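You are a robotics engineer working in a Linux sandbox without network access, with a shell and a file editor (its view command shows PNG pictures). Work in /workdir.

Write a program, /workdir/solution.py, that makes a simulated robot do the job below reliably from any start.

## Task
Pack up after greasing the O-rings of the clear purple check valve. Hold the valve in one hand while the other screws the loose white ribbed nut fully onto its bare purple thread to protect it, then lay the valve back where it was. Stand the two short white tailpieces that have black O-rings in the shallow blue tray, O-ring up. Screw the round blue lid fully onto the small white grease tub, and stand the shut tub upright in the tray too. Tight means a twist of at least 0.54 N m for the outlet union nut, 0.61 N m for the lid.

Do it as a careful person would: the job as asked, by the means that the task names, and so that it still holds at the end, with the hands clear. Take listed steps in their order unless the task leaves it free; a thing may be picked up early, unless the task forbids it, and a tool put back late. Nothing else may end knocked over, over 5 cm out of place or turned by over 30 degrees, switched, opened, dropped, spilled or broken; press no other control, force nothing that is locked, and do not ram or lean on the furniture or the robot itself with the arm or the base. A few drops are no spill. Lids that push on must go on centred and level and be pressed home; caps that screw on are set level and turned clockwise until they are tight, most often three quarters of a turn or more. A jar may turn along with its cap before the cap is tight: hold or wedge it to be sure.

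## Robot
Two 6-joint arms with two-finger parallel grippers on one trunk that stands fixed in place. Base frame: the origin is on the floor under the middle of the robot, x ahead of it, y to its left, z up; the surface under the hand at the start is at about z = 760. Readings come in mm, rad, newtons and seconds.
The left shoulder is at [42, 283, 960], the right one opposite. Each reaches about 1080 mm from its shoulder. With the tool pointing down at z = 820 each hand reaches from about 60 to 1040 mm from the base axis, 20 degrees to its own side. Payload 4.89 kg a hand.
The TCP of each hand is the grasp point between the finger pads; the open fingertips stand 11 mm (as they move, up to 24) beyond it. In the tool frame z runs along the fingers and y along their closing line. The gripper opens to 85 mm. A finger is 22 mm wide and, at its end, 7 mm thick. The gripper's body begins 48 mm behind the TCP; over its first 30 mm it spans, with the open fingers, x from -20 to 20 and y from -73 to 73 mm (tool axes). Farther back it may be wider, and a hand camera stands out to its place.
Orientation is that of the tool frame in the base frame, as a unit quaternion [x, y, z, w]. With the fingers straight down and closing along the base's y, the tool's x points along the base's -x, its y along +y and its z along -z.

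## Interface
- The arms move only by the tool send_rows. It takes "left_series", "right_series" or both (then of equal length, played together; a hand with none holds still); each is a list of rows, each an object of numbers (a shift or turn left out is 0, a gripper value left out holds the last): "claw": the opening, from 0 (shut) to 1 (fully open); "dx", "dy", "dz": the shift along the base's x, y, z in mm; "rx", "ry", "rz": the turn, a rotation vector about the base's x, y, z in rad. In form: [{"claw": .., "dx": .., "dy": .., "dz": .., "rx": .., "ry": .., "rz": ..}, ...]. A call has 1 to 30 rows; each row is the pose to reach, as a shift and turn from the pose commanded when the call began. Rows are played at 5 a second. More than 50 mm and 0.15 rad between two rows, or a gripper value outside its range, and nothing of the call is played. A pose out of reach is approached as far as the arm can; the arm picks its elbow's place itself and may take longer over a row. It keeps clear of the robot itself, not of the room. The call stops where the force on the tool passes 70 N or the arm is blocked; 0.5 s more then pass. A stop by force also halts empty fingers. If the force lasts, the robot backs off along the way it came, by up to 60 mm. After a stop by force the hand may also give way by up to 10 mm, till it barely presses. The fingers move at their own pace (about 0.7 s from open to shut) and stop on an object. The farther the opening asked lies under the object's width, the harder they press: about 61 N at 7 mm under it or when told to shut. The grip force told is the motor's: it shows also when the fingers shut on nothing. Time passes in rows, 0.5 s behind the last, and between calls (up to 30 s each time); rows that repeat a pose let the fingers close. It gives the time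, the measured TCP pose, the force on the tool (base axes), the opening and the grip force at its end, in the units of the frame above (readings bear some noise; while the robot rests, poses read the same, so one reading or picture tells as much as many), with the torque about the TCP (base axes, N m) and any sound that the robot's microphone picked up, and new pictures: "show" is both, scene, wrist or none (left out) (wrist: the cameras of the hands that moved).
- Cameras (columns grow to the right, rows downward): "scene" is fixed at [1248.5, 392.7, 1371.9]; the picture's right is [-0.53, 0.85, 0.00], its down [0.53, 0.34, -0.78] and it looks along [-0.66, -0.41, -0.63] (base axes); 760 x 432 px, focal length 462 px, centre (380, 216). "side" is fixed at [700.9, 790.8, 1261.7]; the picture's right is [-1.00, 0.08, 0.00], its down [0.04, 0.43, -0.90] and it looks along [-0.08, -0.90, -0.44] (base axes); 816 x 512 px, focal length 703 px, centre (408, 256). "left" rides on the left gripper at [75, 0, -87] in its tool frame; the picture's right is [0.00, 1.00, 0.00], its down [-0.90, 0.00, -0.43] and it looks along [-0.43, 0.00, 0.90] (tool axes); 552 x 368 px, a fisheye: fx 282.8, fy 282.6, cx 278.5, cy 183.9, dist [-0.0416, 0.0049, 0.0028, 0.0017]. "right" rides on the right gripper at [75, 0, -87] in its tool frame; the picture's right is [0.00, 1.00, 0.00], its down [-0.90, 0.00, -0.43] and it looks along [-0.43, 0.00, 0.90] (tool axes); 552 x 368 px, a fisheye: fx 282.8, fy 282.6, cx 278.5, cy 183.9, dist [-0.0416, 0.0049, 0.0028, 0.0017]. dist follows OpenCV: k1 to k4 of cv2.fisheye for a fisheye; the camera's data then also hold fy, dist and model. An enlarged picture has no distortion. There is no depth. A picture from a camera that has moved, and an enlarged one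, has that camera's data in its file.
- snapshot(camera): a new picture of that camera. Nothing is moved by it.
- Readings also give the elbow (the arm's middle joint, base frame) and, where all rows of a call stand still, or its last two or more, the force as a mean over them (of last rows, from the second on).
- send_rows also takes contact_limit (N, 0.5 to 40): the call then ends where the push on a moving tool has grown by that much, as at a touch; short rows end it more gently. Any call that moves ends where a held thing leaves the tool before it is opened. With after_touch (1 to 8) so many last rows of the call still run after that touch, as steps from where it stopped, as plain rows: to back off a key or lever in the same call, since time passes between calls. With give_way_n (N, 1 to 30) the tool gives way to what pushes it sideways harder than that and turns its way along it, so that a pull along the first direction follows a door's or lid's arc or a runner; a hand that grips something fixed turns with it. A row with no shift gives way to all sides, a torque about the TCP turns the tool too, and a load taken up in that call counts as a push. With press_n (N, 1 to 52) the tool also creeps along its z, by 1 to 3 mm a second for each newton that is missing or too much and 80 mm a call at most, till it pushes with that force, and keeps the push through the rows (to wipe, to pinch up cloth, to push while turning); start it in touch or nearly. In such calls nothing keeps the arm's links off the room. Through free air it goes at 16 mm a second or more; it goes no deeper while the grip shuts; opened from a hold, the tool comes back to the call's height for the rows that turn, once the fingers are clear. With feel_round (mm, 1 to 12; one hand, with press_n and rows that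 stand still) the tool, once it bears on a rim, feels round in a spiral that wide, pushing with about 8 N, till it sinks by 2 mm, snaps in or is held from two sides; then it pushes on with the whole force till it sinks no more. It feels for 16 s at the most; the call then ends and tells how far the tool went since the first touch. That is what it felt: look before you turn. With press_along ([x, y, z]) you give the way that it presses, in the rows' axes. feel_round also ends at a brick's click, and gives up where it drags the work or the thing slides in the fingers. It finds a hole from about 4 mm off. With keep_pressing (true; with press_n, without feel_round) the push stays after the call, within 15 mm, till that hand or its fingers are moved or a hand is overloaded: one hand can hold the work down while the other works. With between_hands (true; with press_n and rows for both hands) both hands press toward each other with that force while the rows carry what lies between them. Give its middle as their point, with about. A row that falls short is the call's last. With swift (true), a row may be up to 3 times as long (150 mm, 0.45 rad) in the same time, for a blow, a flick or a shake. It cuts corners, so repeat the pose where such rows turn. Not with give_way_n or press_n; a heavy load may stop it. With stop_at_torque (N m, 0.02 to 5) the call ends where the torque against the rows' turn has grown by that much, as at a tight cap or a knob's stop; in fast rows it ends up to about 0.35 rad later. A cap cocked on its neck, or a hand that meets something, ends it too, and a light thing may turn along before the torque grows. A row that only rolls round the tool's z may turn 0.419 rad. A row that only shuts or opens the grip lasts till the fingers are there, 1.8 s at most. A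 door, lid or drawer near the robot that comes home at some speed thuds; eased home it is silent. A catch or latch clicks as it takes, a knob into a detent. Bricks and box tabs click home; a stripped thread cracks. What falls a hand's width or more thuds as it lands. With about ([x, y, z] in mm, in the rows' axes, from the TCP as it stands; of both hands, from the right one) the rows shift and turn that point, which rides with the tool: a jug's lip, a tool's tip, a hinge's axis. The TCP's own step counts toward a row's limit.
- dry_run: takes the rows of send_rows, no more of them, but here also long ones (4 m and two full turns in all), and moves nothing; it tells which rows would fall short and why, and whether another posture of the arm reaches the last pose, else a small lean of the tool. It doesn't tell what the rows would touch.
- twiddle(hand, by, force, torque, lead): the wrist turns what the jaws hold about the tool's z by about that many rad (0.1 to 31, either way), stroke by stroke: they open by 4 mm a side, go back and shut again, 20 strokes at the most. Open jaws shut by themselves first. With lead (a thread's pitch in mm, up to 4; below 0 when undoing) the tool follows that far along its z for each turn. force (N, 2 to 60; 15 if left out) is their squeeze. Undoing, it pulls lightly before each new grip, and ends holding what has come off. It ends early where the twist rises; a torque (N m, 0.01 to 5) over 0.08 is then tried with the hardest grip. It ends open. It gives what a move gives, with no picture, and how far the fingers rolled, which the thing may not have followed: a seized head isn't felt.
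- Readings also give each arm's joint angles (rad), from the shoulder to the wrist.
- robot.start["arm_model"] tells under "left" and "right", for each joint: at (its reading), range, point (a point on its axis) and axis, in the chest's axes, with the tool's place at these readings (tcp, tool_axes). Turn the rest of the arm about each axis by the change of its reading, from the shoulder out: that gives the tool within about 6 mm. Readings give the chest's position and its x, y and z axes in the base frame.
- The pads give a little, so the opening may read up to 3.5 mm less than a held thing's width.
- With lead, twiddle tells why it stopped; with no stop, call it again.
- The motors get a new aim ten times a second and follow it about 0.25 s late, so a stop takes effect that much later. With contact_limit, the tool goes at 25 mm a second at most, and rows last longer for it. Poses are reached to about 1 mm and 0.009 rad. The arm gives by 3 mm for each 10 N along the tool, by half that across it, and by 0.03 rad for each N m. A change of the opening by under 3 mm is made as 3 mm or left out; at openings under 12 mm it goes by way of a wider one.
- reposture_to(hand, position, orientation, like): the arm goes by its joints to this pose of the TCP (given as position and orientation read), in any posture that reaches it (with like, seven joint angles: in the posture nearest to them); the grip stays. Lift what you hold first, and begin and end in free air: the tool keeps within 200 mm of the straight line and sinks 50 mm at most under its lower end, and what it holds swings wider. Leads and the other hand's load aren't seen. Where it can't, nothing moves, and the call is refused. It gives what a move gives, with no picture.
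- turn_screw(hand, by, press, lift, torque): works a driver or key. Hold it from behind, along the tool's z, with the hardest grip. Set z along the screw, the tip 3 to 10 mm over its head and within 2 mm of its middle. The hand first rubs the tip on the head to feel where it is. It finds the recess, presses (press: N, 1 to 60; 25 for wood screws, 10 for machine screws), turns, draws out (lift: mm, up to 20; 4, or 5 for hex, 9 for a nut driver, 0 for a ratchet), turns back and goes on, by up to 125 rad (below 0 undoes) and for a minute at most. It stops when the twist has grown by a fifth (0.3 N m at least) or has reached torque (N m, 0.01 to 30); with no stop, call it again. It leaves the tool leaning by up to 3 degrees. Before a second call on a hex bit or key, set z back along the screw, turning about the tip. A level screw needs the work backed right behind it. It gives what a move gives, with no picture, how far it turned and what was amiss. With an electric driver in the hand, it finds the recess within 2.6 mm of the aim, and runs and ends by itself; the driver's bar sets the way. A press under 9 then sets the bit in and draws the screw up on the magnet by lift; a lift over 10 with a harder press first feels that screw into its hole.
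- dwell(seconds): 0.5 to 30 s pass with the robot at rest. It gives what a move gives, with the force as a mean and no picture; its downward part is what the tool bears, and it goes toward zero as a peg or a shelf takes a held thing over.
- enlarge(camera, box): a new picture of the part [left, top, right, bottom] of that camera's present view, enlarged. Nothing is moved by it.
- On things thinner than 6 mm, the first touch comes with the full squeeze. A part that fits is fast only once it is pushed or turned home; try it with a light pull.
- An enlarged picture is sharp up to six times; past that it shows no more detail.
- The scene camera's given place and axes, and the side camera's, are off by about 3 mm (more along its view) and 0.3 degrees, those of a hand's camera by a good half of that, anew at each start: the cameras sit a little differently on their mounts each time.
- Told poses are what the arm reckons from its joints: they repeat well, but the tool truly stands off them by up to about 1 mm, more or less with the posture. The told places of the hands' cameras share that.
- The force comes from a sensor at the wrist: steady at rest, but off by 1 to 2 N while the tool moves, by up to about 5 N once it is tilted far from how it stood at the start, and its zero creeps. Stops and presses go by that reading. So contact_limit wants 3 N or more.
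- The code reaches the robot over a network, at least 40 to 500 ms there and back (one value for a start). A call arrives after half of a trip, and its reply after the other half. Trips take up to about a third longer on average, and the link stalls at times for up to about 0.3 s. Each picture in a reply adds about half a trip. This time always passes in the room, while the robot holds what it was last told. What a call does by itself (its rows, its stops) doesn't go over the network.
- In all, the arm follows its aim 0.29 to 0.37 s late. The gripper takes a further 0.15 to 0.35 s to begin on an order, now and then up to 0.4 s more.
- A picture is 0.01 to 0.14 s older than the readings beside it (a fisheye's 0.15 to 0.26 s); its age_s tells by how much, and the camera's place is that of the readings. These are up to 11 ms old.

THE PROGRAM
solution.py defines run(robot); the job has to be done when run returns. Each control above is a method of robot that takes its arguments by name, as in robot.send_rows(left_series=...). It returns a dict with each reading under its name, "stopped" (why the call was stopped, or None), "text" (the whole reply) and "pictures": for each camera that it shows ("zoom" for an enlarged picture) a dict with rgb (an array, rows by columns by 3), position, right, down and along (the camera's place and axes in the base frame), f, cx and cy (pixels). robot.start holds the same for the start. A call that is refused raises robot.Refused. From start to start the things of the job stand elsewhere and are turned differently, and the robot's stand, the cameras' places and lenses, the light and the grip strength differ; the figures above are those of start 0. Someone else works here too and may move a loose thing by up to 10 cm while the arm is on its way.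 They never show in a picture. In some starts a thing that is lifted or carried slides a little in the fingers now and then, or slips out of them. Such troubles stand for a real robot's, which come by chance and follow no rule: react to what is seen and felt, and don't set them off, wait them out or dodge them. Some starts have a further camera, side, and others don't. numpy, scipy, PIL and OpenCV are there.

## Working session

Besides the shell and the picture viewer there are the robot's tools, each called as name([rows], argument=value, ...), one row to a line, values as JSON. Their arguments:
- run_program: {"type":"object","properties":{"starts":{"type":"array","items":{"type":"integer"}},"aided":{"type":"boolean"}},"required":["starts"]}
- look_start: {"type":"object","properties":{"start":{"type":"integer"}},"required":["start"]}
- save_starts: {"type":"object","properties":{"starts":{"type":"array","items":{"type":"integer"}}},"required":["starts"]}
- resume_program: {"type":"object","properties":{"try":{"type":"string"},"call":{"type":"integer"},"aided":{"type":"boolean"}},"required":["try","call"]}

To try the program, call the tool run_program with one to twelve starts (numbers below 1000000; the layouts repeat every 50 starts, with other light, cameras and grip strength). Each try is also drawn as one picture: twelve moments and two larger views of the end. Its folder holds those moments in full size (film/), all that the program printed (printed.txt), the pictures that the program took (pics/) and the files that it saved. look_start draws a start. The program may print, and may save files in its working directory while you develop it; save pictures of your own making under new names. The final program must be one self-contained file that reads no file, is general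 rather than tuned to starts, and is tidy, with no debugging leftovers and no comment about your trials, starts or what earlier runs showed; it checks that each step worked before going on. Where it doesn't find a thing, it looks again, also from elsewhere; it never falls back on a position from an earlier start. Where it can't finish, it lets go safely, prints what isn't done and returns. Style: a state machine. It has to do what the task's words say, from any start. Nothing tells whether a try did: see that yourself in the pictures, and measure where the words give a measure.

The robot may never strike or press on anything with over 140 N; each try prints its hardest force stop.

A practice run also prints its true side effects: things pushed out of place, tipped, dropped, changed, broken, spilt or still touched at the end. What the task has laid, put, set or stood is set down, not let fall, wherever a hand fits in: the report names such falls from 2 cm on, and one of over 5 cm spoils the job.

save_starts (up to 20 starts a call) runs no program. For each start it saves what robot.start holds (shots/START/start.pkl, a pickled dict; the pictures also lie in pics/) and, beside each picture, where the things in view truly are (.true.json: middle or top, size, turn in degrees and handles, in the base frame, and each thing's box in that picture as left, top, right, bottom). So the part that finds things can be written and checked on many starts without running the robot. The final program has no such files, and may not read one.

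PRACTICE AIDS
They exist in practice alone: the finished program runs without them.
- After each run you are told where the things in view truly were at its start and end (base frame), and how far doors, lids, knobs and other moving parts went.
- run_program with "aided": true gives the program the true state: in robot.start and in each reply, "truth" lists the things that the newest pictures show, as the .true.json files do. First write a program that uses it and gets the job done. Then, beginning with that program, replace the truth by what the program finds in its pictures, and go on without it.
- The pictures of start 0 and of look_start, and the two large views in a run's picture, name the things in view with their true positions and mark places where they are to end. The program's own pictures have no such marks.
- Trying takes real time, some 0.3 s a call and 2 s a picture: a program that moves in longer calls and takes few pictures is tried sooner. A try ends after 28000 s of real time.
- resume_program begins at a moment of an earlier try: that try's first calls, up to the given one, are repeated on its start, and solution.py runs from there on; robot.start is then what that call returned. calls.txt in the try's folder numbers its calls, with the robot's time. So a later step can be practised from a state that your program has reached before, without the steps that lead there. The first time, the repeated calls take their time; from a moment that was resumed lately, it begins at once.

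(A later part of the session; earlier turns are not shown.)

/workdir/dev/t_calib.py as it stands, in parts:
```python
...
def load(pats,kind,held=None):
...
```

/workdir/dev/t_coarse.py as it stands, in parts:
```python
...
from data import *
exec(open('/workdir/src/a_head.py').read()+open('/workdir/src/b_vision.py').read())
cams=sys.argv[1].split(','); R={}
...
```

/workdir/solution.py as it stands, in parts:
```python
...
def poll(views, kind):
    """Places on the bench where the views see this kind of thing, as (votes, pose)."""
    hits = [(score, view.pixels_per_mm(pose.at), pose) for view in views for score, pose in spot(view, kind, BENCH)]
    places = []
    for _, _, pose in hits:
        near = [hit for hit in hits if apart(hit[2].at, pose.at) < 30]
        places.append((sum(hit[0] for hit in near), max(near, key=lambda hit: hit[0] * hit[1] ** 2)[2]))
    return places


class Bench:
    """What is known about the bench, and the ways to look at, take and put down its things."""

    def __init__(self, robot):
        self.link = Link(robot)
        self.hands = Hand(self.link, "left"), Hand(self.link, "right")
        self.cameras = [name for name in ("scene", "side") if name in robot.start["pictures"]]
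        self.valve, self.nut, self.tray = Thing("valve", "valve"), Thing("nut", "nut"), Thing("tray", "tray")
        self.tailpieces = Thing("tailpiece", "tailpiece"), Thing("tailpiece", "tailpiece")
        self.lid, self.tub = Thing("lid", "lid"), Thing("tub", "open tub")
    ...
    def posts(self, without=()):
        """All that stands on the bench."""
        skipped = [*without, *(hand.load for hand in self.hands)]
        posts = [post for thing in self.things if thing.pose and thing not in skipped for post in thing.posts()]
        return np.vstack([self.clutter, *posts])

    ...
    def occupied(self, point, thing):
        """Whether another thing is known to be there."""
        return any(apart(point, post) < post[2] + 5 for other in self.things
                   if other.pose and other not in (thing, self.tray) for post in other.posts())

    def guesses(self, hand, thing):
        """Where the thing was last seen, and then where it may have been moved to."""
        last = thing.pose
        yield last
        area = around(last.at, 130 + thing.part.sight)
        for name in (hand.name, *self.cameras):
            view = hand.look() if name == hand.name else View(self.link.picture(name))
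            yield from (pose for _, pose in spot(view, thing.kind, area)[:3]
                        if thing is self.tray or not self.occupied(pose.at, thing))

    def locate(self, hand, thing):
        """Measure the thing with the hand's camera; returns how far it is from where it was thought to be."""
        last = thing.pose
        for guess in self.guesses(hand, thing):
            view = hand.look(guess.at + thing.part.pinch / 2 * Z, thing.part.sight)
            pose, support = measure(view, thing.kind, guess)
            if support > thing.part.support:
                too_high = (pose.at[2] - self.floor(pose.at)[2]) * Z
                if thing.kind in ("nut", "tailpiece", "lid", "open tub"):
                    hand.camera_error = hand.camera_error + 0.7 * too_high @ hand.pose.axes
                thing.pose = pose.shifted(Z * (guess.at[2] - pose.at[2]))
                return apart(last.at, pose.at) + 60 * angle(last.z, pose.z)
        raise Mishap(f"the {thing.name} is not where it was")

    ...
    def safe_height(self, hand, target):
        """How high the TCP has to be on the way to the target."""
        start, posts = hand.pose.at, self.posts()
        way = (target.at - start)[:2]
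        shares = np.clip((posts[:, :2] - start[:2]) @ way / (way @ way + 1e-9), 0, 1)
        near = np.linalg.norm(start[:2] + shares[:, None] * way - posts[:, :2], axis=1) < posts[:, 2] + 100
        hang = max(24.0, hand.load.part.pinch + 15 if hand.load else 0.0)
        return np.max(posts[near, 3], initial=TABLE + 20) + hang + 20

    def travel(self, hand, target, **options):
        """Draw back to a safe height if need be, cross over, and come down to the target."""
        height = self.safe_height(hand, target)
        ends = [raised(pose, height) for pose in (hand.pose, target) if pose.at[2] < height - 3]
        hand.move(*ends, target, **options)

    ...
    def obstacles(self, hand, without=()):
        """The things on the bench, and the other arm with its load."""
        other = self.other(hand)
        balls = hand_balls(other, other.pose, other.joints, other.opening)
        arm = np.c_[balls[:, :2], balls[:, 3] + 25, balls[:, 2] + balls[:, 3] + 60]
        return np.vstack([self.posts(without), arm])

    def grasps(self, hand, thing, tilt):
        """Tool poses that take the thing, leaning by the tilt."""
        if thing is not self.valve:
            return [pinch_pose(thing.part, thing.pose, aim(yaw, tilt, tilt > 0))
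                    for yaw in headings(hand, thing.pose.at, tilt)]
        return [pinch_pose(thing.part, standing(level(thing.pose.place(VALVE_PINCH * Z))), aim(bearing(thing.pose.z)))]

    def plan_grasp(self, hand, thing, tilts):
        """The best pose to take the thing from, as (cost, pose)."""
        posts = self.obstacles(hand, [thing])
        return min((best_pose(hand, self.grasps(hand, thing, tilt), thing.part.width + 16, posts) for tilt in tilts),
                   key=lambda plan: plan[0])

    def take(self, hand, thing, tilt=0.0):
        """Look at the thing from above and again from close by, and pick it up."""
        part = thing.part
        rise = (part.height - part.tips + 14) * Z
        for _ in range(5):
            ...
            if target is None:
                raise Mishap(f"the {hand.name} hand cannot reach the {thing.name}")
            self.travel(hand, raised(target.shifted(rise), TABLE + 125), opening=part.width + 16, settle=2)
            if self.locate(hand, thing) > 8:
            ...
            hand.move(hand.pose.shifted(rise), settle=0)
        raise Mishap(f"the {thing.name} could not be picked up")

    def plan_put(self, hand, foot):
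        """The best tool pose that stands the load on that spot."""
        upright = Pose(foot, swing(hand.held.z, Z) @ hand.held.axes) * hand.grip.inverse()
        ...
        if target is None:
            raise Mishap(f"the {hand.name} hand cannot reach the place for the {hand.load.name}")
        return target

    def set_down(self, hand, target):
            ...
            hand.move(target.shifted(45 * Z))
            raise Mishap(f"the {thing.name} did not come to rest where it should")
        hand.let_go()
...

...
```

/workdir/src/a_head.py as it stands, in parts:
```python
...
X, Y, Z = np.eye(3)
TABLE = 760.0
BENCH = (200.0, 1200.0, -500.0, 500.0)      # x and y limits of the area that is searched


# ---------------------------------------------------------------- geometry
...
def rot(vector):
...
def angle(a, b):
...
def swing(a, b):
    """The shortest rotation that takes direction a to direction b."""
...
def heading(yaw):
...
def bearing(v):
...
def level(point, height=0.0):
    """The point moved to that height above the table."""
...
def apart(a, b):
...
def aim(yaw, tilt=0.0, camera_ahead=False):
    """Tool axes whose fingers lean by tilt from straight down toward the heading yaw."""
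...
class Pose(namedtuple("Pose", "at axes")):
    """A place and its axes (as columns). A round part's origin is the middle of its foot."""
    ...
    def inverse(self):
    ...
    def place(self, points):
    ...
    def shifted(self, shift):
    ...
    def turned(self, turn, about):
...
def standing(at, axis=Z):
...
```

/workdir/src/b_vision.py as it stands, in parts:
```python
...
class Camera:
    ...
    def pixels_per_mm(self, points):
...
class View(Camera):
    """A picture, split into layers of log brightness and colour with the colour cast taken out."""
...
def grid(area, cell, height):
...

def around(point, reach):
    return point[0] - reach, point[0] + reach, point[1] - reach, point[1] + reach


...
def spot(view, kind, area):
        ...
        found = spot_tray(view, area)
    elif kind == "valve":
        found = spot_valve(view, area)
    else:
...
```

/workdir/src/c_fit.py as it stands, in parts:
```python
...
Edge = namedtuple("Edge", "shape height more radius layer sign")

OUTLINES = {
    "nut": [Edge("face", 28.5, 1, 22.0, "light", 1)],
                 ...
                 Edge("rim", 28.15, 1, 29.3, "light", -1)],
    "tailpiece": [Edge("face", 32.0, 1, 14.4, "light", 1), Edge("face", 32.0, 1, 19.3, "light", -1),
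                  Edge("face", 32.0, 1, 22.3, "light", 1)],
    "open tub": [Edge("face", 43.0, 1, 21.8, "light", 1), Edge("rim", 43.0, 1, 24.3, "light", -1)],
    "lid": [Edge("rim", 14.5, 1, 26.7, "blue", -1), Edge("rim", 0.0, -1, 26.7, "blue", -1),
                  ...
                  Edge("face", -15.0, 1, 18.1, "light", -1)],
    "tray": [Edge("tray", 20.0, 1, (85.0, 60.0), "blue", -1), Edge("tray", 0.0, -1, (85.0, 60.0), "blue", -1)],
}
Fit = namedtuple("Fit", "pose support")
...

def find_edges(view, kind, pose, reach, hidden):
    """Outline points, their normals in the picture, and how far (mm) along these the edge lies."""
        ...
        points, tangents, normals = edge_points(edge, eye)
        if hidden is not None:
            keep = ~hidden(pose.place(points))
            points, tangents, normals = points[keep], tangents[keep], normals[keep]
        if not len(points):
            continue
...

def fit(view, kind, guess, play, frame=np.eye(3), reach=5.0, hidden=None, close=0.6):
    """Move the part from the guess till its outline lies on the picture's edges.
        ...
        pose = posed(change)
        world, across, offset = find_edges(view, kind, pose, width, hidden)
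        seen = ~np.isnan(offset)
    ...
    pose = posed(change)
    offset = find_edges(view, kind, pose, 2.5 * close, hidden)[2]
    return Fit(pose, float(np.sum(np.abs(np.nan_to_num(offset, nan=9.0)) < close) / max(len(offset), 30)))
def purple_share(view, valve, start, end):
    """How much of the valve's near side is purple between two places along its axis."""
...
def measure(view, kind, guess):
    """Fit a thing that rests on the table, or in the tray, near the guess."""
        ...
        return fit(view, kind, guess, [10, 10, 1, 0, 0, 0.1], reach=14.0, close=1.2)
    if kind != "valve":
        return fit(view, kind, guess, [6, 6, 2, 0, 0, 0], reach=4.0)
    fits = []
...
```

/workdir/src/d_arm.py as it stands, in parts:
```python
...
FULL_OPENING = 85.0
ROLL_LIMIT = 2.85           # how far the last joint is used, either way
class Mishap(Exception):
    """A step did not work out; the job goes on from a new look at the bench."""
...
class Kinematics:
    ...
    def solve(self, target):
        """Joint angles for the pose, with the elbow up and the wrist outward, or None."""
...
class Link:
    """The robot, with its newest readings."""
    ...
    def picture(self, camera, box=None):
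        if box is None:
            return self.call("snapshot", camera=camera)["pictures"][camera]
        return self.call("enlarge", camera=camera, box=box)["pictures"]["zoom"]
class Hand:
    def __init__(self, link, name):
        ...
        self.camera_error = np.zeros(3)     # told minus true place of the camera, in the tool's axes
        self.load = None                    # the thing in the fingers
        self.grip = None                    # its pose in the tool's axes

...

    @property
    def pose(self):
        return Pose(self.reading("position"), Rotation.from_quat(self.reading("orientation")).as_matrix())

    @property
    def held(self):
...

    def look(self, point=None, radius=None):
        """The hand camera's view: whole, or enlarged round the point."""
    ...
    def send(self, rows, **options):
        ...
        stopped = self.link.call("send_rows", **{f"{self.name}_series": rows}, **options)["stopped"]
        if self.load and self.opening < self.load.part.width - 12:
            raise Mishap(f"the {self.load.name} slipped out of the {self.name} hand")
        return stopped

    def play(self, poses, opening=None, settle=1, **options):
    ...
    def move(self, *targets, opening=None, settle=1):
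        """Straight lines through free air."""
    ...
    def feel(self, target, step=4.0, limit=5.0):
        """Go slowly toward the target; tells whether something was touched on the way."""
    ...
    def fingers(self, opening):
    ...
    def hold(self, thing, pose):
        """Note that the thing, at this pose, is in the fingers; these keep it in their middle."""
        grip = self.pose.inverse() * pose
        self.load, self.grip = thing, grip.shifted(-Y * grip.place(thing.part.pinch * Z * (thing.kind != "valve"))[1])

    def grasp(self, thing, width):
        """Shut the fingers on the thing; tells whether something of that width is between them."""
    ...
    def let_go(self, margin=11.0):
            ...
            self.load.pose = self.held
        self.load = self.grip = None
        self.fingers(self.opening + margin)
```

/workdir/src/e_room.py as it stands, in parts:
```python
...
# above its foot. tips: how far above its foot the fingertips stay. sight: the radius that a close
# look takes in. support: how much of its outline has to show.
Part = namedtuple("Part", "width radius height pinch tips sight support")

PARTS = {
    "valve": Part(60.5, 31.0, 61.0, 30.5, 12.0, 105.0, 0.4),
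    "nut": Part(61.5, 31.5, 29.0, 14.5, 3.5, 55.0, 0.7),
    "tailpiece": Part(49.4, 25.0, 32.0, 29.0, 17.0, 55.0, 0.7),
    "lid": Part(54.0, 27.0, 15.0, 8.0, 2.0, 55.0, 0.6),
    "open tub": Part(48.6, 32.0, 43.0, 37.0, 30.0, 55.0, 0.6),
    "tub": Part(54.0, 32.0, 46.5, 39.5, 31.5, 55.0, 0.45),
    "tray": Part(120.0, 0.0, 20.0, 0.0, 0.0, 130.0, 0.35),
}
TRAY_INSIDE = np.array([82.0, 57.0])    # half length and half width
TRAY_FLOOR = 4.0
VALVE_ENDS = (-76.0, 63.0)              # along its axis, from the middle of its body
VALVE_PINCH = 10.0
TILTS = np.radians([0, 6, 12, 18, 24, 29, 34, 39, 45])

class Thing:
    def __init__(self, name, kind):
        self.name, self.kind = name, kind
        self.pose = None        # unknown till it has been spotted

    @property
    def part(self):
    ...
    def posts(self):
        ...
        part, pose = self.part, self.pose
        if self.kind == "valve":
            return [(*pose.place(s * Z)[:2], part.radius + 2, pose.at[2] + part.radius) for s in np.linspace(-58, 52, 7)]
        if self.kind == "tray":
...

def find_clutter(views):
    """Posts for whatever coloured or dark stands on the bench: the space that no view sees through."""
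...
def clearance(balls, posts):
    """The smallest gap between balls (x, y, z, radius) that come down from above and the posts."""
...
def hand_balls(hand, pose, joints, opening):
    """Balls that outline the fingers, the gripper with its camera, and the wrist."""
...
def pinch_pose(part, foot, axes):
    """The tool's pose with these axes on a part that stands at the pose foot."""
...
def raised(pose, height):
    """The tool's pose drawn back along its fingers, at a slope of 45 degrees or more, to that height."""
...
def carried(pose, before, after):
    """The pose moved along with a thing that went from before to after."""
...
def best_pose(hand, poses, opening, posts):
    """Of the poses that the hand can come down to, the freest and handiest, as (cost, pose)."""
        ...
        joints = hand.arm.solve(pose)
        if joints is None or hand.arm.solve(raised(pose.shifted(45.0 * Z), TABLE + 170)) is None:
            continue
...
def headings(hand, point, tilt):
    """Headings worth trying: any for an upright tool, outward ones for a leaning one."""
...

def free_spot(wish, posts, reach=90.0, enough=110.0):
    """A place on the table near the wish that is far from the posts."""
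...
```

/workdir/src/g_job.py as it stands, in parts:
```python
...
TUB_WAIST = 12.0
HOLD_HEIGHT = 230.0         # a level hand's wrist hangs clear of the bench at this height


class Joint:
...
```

View /workdir/view/a.png

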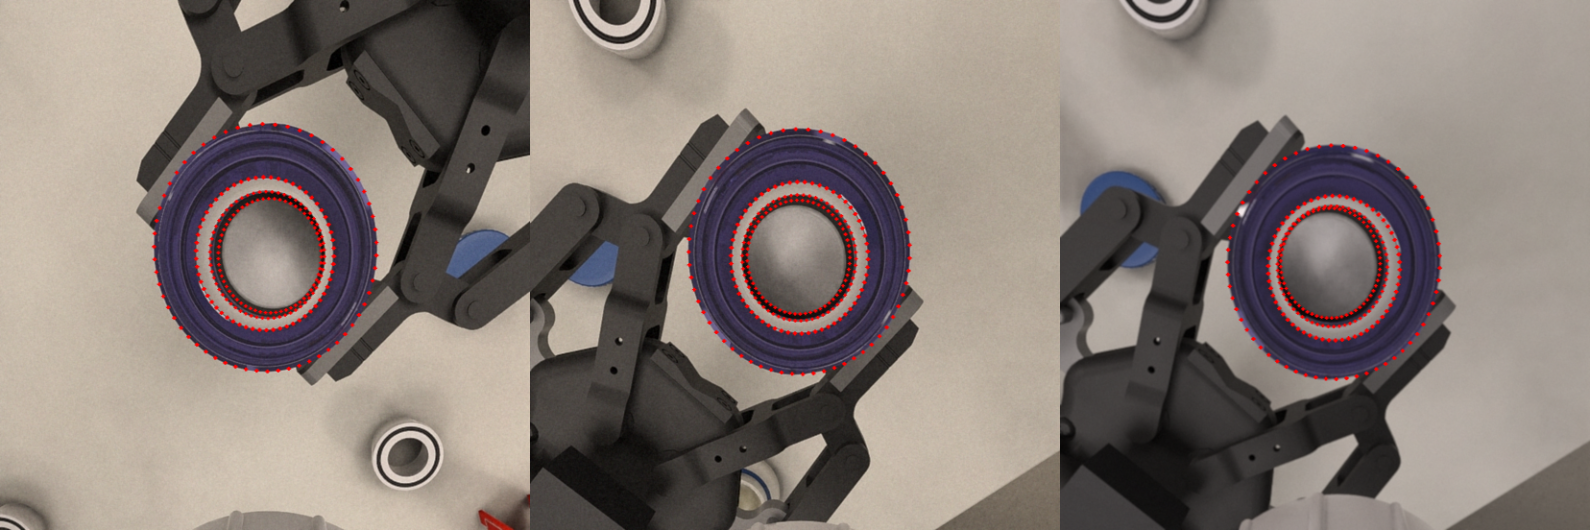

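```bash
cd /workdir && cp -r src src_009 && python - <<'EOF'
import re
def sub(path, old, new, count=1):
    s=open(path).read()
    assert s.count(old)>=1, (path, old[:60])
    open(path,'w').write(s.replace(old,new) if count==0 else s.replace(old,new,count))
c='src/c_fit.py'
s=open(c).read()
a=s.index('    "tailpiece": [Edge'); b=s.index('    "tray": [Edge')
s=s[:a]+'''    "tailpiece": [Edge("face", 32.0, 1, 14.3, "light", 1), Edge("face", 32.0, 1, 19.15, "light", -1),
                  Edge("face", 32.0, 1, 22.15, "light", 1)],
    "open tub": [Edge("face", 43.0, 1, 21.8, "light", 1), Edge("rim", 43.0, 1, 24.3, "light", -1)],
    "lid": [Edge("rim", 14.5, 1, 27.0, "blue", -1), Edge("flank", 2.0, 13.0, 27.0, "blue", -1),
            Edge("rim", 0.0, -1, 27.0, "blue", -1)],
    "lid top": [Edge("rim", 14.5, 1, 27.0, "blue", -1), Edge("flank", 2.0, 13.0, 27.0, "blue", -1)],
    "tub": [Edge("rim", 46.0, 1, 27.0, "blue", -1), Edge("flank", 33.0, 44.0, 27.0, "blue", -1),
            Edge("rim", 27.5, -1, 27.5, "blue", -1), Edge("rim", 3.0, -1, 32.3, "light", 0)],
    "valve": VALVE_BODY + [Edge("flank", 46.0, 60.0, 26.2, "light", 1), Edge("rim", 62.0, 1, 25.5, "light", 1)],
    "capped valve": VALVE_BODY,
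    "valve end": [Edge("rim", 60.5, 1, 26.35, "blue", -1), Edge("face", 63.0, 1, 16.05, "light", -1),
                  Edge("face", 35.9, 1, 15.7, "light", 1), Edge("face", -15.0, 1, 18.1, "light", -1)],
'''+s[b:]
s=s.replace('OUTLINES = {','''VALVE_BODY = [Edge("flank", -32.0, 32.0, 30.0, "light", 1), Edge("flank", 37.0, 42.0, 21.0, "light", 1),
              Edge("flank", -42.0, -37.0, 21.0, "light", 1)]
OUTLINES = {''')
s=s.replace('''        if hidden is not None:
            keep = ~hidden(pose.place(points))
            points, tangents, normals = points[keep], tangents[keep], normals[keep]
''','').replace(', reach, hidden):',', reach):').replace(' hidden=None,','').replace('width, hidden)','width)').replace('close, hidden)','close)')
a=s.index('    if kind != "valve":\n        return fit')
s=s[:a]+'''    if kind not in VALVES:
        return fit(view, kind, guess, [6, 6, 2, 0, 0, 0], reach=4.0)
    fits = []
    for way in (guess.z, -guess.z) if kind == "valve" else (guess.z,):
        for back in np.arange(-28.0, 33.0, 6.0):
            pose, support = fit(view, kind, standing(guess.at - back * way, way), [8, 8, 1, 0, 0, 0.15], close=1.0)
            white = purple_share(view, pose, 54, 72) if kind == "capped valve" else 1 - purple_share(view, pose, 48, 60)
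            fits.append(Fit(pose, support * np.clip(1.3 - white - purple_share(view, pose, -72, -54), 0, 1)))
    return max(fits, key=lambda f: f.support)


def measure_held(view, kind, guess, tool_axes):
    """Fit a thing between the fingers, which may have slid and tipped along their pads."""
    draws = np.random.default_rng(0).normal(size=(300, 4)) * [5.0, 2.0, 6.0, 0.07]
    best, merit = Fit(guess, 0.0), 0.0
    for k, draw in enumerate(draws):
        *slide, tip = draw * min(k / 20, 1.15)
        start = guess.turned(rot(tool_axes[:, 1] * tip), guess.at).shifted(tool_axes @ slide)
        found = fit(view, kind, start, [3, 2, 3, 0.008, 0.06, 0.008], tool_axes, 3.0)
        if found.support - 0.3 * angle(found.pose.z, guess.z) > merit:
            best, merit = found, found.support - 0.3 * angle(found.pose.z, guess.z)
        if merit > (0.88 if k < 60 else 0.74):
            break
    return best

'''
open(c,'w').write(s)
b='src/b_vision.py'
sub(b,'    elif kind == "valve":','    elif kind in VALVES:')
sub('src/a_head.py','''searched
''','''searched
VALVES = ("valve", "capped valve")          # the valve with its thread bare, and with the nut on
''')
d='src/d_arm.py'
sub(d,'''        if self.load and self.opening < self.load.part.width - 12:
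            raise Mishap(f"the {self.load.name} slipped out of the {self.name} hand")
        return stopped
''','''        self.check_load()
        return stopped

    def check_load(self):
        if self.load and self.opening < self.load.part.width - 12:
            lost, self.load = self.load, None
            lost.pose = None
            raise Mishap(f"the {lost.name} slipped out of the {self.name} hand")
''')
sub(d,'''    def look(self, point=None''','''    def reachable(self, pose):
        """The pose, drawn in toward the shoulder as far as the arm needs."""
        inward = heading(bearing(self.base - pose.at))
        nearer = (pose.shifted(shift * inward) for shift in range(0, 100, 10))
        return next((other for other in nearer if self.arm.solve(other) is not None), pose)

    def look(self, point=None''')
sub(d,'''(thing.kind != "valve")''','''(thing.kind not in VALVES)''')
sub(d,'''        self.load = self.grip = None
''','''        self.load = None
''')
e='src/e_room.py'
sub(e,'''# look takes in. support: how much of its outline has to show.
Part = namedtuple("Part", "width radius height pinch tips sight support")''','''# look takes in. support: how much of its outline has to show. held: its outline in the fingers.
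Part = namedtuple("Part", "width radius height pinch tips sight support held")''')
s=open(e).read(); a=s.index('PARTS = {'); b_=s.index('TRAY_INSIDE =')
s=s[:a]+'''PARTS = {
    "valve": Part(60.5, 31.0, 61.0, 30.5, 12.0, 105.0, 0.4, None),
    "capped valve": Part(60.5, 31.0, 61.0, 30.5, 12.0, 105.0, 0.4, None),
    "nut": Part(61.5, 31.5, 29.0, 14.5, 3.5, 55.0, 0.7, "held nut"),
    "tailpiece": Part(49.4, 25.0, 32.0, 29.0, 17.0, 55.0, 0.7, "tailpiece"),
    "lid": Part(54.0, 27.0, 15.0, 8.0, 2.0, 55.0, 0.6, "lid"),
    "open tub": Part(48.6, 32.0, 43.0, 37.0, 30.0, 55.0, 0.6, "open tub"),
    "tub": Part(54.0, 32.0, 46.5, 39.5, 31.5, 55.0, 0.45, "tub"),
    "tray": Part(120.0, 0.0, 20.0, 0.0, 0.0, 130.0, 0.35, None),
}
'''+s[b_:]
s=s.replace('''VALVE_ENDS = (-76.0, 63.0)              # along its axis, from the middle of its body
VALVE_PINCH = 10.0
''','''VALVE_PINCH = 10.0                      # along its axis, from the middle of its body
''')
s=s.replace('''        self.pose = None        # unknown till it has been spotted
''','''        self.pose = None        # unknown till it has been spotted
        self.fitted = False     # a cap that has gone onto its neck is no longer a thing of its own
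''')
s=s.replace('''    @property
    def top(self):
        return self.pose.at if self.kind == "valve" else self.pose.place(self.part.height * Z)

''','')
s=s.replace('''        if self.kind == "valve":
            return [(*pose.place(s * Z)[:2], part.radius + 2, pose.at[2] + part.radius) for s in np.linspace(-58, 52, 7)]''','''        if self.kind in VALVES:
            return valve_posts(pose)''')
s=s.replace('''def find_clutter(views):''','''def valve_posts(pose):
    return [(*pose.place(s * Z)[:2], 33.0, TABLE + 62.0) for s in np.linspace(-58, 58, 7)]


def find_clutter(views):''')
s=s.replace("if joints is None or hand.arm.solve(raised","if joints is None or abs(joints[5]) > ROLL_LIMIT or hand.arm.solve(raised")
open(e,'w').write(s)
EOF
cat > src/f_bench.py <<'EOF'

# ---------------------------------------------------------------- finding and moving things

def poll(views, kind):
    """Places on the bench where the views see this kind of thing, as (votes, pose)."""
    hits = [(score, view.pixels_per_mm(pose.at), pose) for view in views for score, pose in spot(view, kind, BENCH)]
    places = []
    for _, _, pose in hits:
        near = [hit for hit in hits if apart(hit[2].at, pose.at) < 30]
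        places.append((sum(hit[0] for hit in near), max(near, key=lambda hit: hit[0] * hit[1] ** 2)[2]))
    return places


class Bench:
    """What is known about the bench, and the ways to look at, take and put down its things."""

    def __init__(self, robot):
        self.link = Link(robot)
        self.hands = Hand(self.link, "left"), Hand(self.link, "right")
        self.cameras = [name for name in ("scene", "side") if name in robot.start["pictures"]]
        self.valve, self.nut, self.tray = Thing("valve", "valve"), Thing("nut", "nut"), Thing("tray", "tray")
        self.tailpieces = Thing("first tailpiece", "tailpiece"), Thing("second tailpiece", "tailpiece")
        self.lid, self.tub = Thing("lid", "lid"), Thing("tub", "open tub")
        self.valve_home = None
        self.clutter = np.zeros((0, 4))

    @property
    def things(self):
        """The things of the job that are neither in a hand nor fitted to another."""
        things = self.valve, self.nut, *self.tailpieces, self.lid, self.tub, self.tray
        return [thing for thing in things if not thing.fitted and all(hand.load is not thing for hand in self.hands)]

    def other(self, hand):
        return self.hands[hand is self.hands[0]]

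    def posts(self, without=()):
        """All that stands on the bench."""
        posts = [post for thing in self.things if thing.pose and thing not in without for post in thing.posts()]
        return np.vstack([self.clutter, *posts])

    def in_tray(self, point):
        return bool(self.tray.pose and np.all(np.abs(self.tray.pose.inverse().place(point)[:2]) < TRAY_INSIDE - 12))

    def floor(self, point):
        return level(point, TRAY_FLOOR if self.in_tray(point) else 0.0)

    def occupied(self, point, thing):
        """Whether another thing is known to be there."""
        return thing is not self.tray and any(apart(point, post) < post[2] + 5 for other in self.things
                                              if other.pose and other not in (thing, self.tray) for post in other.posts())

    # ---- looking

    def tour(self, attempt):
        """Views of the whole bench, from other places at each attempt."""
        sway = 45.0 * min(attempt, 1) * heading(2.4 * attempt)
        for hand in self.hands:
            self.park(hand)
        views = [View(self.link.picture(name)) for name in self.cameras]
        for hand in self.hands:
            for x, y, yaw in ((420.0, 90.0, 0.0), (720.0, 170.0, -0.3)):
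                self.travel(hand, hand.reachable(Pose(level([x, hand.side * y], 270.0) + sway, aim(hand.side * yaw))))
                views.append(hand.look())
            self.park(hand)
        return views

    def survey(self, attempt):
        """Find the things, and what else stands in the way; what was measured before is kept if it is still there."""
        views = self.tour(attempt)
        known = {thing: thing.pose for thing in self.things}
        places = [(*place, kind) for kind in sorted({thing.kind for thing in known}) for place in poll(views, kind)]
        for thing in known:
            thing.pose = None
        for votes, pose, kind in sorted(places, key=lambda place: -place[0]):
            shifts = {thing: apart(last.at, pose.at) if last else 150.0
                      for thing, last in known.items() if thing.kind == kind and not thing.pose}
            thing = min(shifts, key=shifts.get, default=None)
            if thing and votes > 0.9 and not self.occupied(pose.at, thing):
                thing.pose = known[thing] if shifts[thing] < 20 else pose
        for thing, last in known.items():
            if thing.pose and thing.kind not in VALVES and thing is not self.tray:
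                thing.pose = standing(self.floor(thing.pose.at))
            elif not thing.pose and last and self.in_tray(last.at) and not self.occupied(last.at, thing):
                thing.pose = last
        clutter = find_clutter(views)
        posts = np.vstack([post for thing in known if thing.pose for post in thing.posts()] + [np.zeros(4)])
        beside = np.min(np.linalg.norm(clutter[:, None, :2] - posts[:, :2], axis=2) - posts[:, 2], axis=1)
        self.clutter = clutter[(beside > 18) & ~np.array([self.in_tray(post[:3]) for post in clutter], bool)]

    def guesses(self, hand, thing):
        """Where the thing was last seen, and then where it may have been moved to."""
        last = thing.pose
        yield last
        area = around(last.at, 130 + thing.part.sight)
        for name in (hand.name, *self.cameras):
            view = hand.look() if name == hand.name else View(self.link.picture(name))
            yield from (pose for _, pose in spot(view, thing.kind, area)[:3] if not self.occupied(pose.at, thing))

    def locate(self, hand, thing):
        """Measure the thing with the hand's camera; returns how far it is from where it was thought to be."""
        last = thing.pose
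        for guess in self.guesses(hand, thing):
            if thing.kind == "capped valve":
                guess = standing(guess.at, guess.z * np.sign(guess.z @ self.valve_home.z))
            elif thing not in (self.valve, self.tray):
                guess = standing(self.floor(guess.at))
            view = hand.look(guess.at + thing.part.pinch / 2 * Z, thing.part.sight)
            pose, support = measure(view, thing.kind, guess)
            if support > thing.part.support:
                if thing not in (self.valve, self.tray):
                    hand.camera_error = hand.camera_error + 0.7 * (pose.at[2] - guess.at[2]) * Z @ hand.pose.axes
                thing.pose = pose.shifted(Z * (guess.at[2] - pose.at[2]))
                return apart(last.at, pose.at) + 60 * angle(last.z, pose.z)
        thing.pose = None
        raise Mishap(f"the {thing.name} is not where it was")

    # ---- moving

    def safe_height(self, hand, target):
        """How high the TCP has to be on the way to the target."""
        start, posts = hand.pose.at, self.posts()
        way = (target.at - start)[:2]
        shares = np.clip((posts[:, :2] - start[:2]) @ way / (way @ way + 1e-9), 0, 1)
        near = np.linalg.norm(start[:2] + shares[:, None] * way - posts[:, :2], axis=1) < posts[:, 2] + 100
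        hang = max(24.0, hand.load.part.pinch + 15 if hand.load else 0.0)
        return np.max(posts[near, 3], initial=TABLE + 20) + hang + 20

    def travel(self, hand, target, **options):
        """Draw back to a safe height if need be, cross over, and come down to the target."""
        height = self.safe_height(hand, target)
        ends = [hand.reachable(raised(pose, height)) for pose in (hand.pose, target) if pose.at[2] < height - 3]
        hand.move(*ends, target, **options)

    def park(self, hand):
        home = Pose(np.array([470.0, hand.side * 330.0, TABLE + 280.0]), aim(0.0))
        if np.linalg.norm(hand.pose.at - home.at) > 10:
            self.travel(hand, home, opening=None if hand.load else FULL_OPENING, settle=0)

    def obstacles(self, hand, without=()):
        """The things on the bench, and the other arm with its load."""
        other = self.other(hand)
        balls = hand_balls(other, other.pose, other.joints, other.opening)
        arm = np.c_[balls[:, :2], balls[:, 3] + 25, balls[:, 2] + balls[:, 3] + 60]
        return np.vstack([self.posts(without), arm])

    def grasps(self, hand, thing, tilt):
        """Tool poses that take the thing, leaning by the tilt."""
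        if thing is not self.valve:
            return [pinch_pose(thing.part, thing.pose, aim(yaw, tilt, tilt > 0))
                    for yaw in headings(hand, thing.pose.at, tilt)]
        return [pinch_pose(thing.part, standing(level(thing.pose.place(VALVE_PINCH * Z))), aim(bearing(thing.pose.z)))]

    def plan_grasp(self, hand, thing, tilt):
        """The best pose to take the thing from, as (cost, pose)."""
        return best_pose(hand, self.grasps(hand, thing, tilt), thing.part.width + 16, self.obstacles(hand, [thing]))

    def take(self, hand, thing, tilt=0.0):
        """Look at the thing from above and again from close by, and pick it up."""
        part = thing.part
        rise = (part.height - part.tips + 14) * Z
        for _ in range(5):
            target, planned_for = self.plan_grasp(hand, thing, tilt)[1], thing.pose
            if target is None:
                raise Mishap(f"the {hand.name} hand cannot reach the {thing.name}")
            self.travel(hand, raised(target.shifted(rise), TABLE + 125), opening=part.width + 16, settle=2)
            if self.locate(hand, thing) > 8:
                continue
            hand.move(carried(target, planned_for, thing.pose).shifted(rise), settle=2)
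            if self.locate(hand, thing) > 4:
                continue
            target = carried(target, planned_for, thing.pose)
            if not hand.feel(target) and hand.grasp(thing, part.width):
                hand.move(hand.pose.shifted(rise), settle=0)
                return
            hand.fingers(part.width + 16)
            hand.move(hand.pose.shifted(rise), settle=0)
        raise Mishap(f"the {thing.name} could not be picked up")

    def plan_put(self, hand, foot):
        """The best tool pose that stands the load on that spot."""
        upright = Pose(foot, swing(hand.held.z, Z) @ hand.held.axes) * hand.grip.inverse()
        poses = [upright.turned(rot(Z * yaw), foot) for yaw in np.radians(np.arange(0, 360, 10))]
        target = best_pose(hand, poses, hand.load.part.width + 11, self.obstacles(hand))[1]
        if target is None:
            raise Mishap(f"the {hand.name} hand cannot reach the place for the {hand.load.name}")
        return target

    def set_down(self, hand, target):
        """Lower the load till it rests, let go of it, draw back and see that it stays."""
        thing = hand.load
        self.travel(hand, target.shifted(55 * Z), settle=0)
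        touched = hand.feel(target.shifted(5 * Z), limit=4.0) or hand.feel(target.shifted(-22 * Z), 1.5, limit=4.0)
        if not touched or hand.pose.at[2] > target.at[2] + 13:
            hand.move(target.shifted(55 * Z))
            raise Mishap(f"the {thing.name} did not come to rest where it should")
        hand.let_go()
        if thing is self.valve:
            thing.pose = standing(level(thing.pose.at, thing.part.pinch), heading(bearing(thing.pose.z)))
        hand.move(hand.pose.shifted((thing.part.height - thing.part.tips + 14) * Z), settle=0)
        hand.move(hand.reachable(raised(hand.pose, TABLE + 125)), settle=2)
        self.locate(hand, thing)

    def put_aside(self, hand, wish):
        """Stand the load on a free spot of the table near the wish, where an upright hand reaches it."""
        reach = np.clip(apart(wish, hand.base), 520.0, 740.0)
        wish = hand.base + reach * heading(bearing(wish - hand.base))
        posts = np.vstack([self.obstacles(hand), *(valve_posts(self.valve_home) if self.valve_home else [])])
        foot = free_spots(wish, posts)[0]
        self.travel(hand, self.plan_put(hand, foot).shifted(55 * Z), settle=2)
        hand.check_grip()
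        self.set_down(hand, self.plan_put(hand, foot))

    def bring_near(self, hand, thing):
        """Move a thing that is hard to get at, or in the way, to a free spot."""
        self.take(hand, thing, min(TILTS, key=lambda tilt: self.plan_grasp(hand, thing, tilt)[0] + 5 * tilt))
        self.put_aside(hand, thing.pose.at)
        self.park(hand)

    def holding_pose(self, holder, hand, wish):
        """A level pose for the holder, near the wish, that both arms reach and that clears the bench."""
        posts = self.posts()
        for spot in free_spots(wish, posts):
            pose = Pose(level(spot, HOLD_HEIGHT), aim(-0.6 * holder.side, np.pi / 2))
            joints = [holder.arm.solve(pose.shifted(-back * pose.z)) for back in (0.0, STAND_OFF + 15)]
            above = hand.arm.solve(Pose(pose.at + [60.0, 60.0 * holder.side, 135.0], aim(0.0)))
            if all(j is not None for j in (*joints, above)) and clearance(hand_balls(holder, pose, joints[0], 60.0), posts) > 10:
                return pose
        raise Mishap("there is no room for the two hands to work together")

EOF
python - <<'EOF'
e='/workdir/src/e_room.py'; s=open(e).read()
a=s.index('def free_spot(')
s=s[:a]+'''def free_spots(wish, posts):
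    """Places on the table round the wish, those first that are near it and far from the posts."""
    points = grid(around(wish, 130.0), 10.0, 0.0).reshape(-1, 3)
    points = points[points[:, 0] - np.abs(points[:, 1]) > TABLE_CORNER + 90]
    gaps = np.min(np.linalg.norm(points[:, None, :2] - posts[:, :2], axis=2) - posts[:, 2], axis=1, initial=100.0)
    return points[np.argsort(0.35 * np.linalg.norm(points[:, :2] - wish[:2], axis=1) - gaps)]
'''
s=s.replace('TILTS = ','''HOLD_HEIGHT = 230.0                     # a level hand's wrist hangs clear of the bench at this height
STAND_OFF = 110.0                       # how far back a level hand waits
TILTS = ''',1)
open(e,'w').write(s)
e='/workdir/src/a_head.py'; s=open(e).read()
s=s.replace('TABLE = 760.0\n','TABLE = 760.0\nTABLE_CORNER = 250.0                        # the top lies where x - |y| is more than this\n')
open(e,'w').write(s)
e='/workdir/src/d_arm.py'; s=open(e).read()
s=s.replace('''    def grasp(self, thing, width):''','''    def find_between(self, thing, outline, guess):
        """Measure a thing that is between the fingers."""
        view = self.look(guess.place(thing.part.pinch * Z), 55)
        pose, support = measure_held(view, outline, guess, self.pose.axes)
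        if support < 0.5:
            raise Mishap(f"the {thing.name} is not between the fingers as it should be")
        return pose

    def check_grip(self):
        self.hold(self.load, self.find_between(self.load, self.load.part.held, self.held))

    def grasp(self, thing, width):''')
open(e,'w').write(s)
EOF
```

```text
(no output)
```

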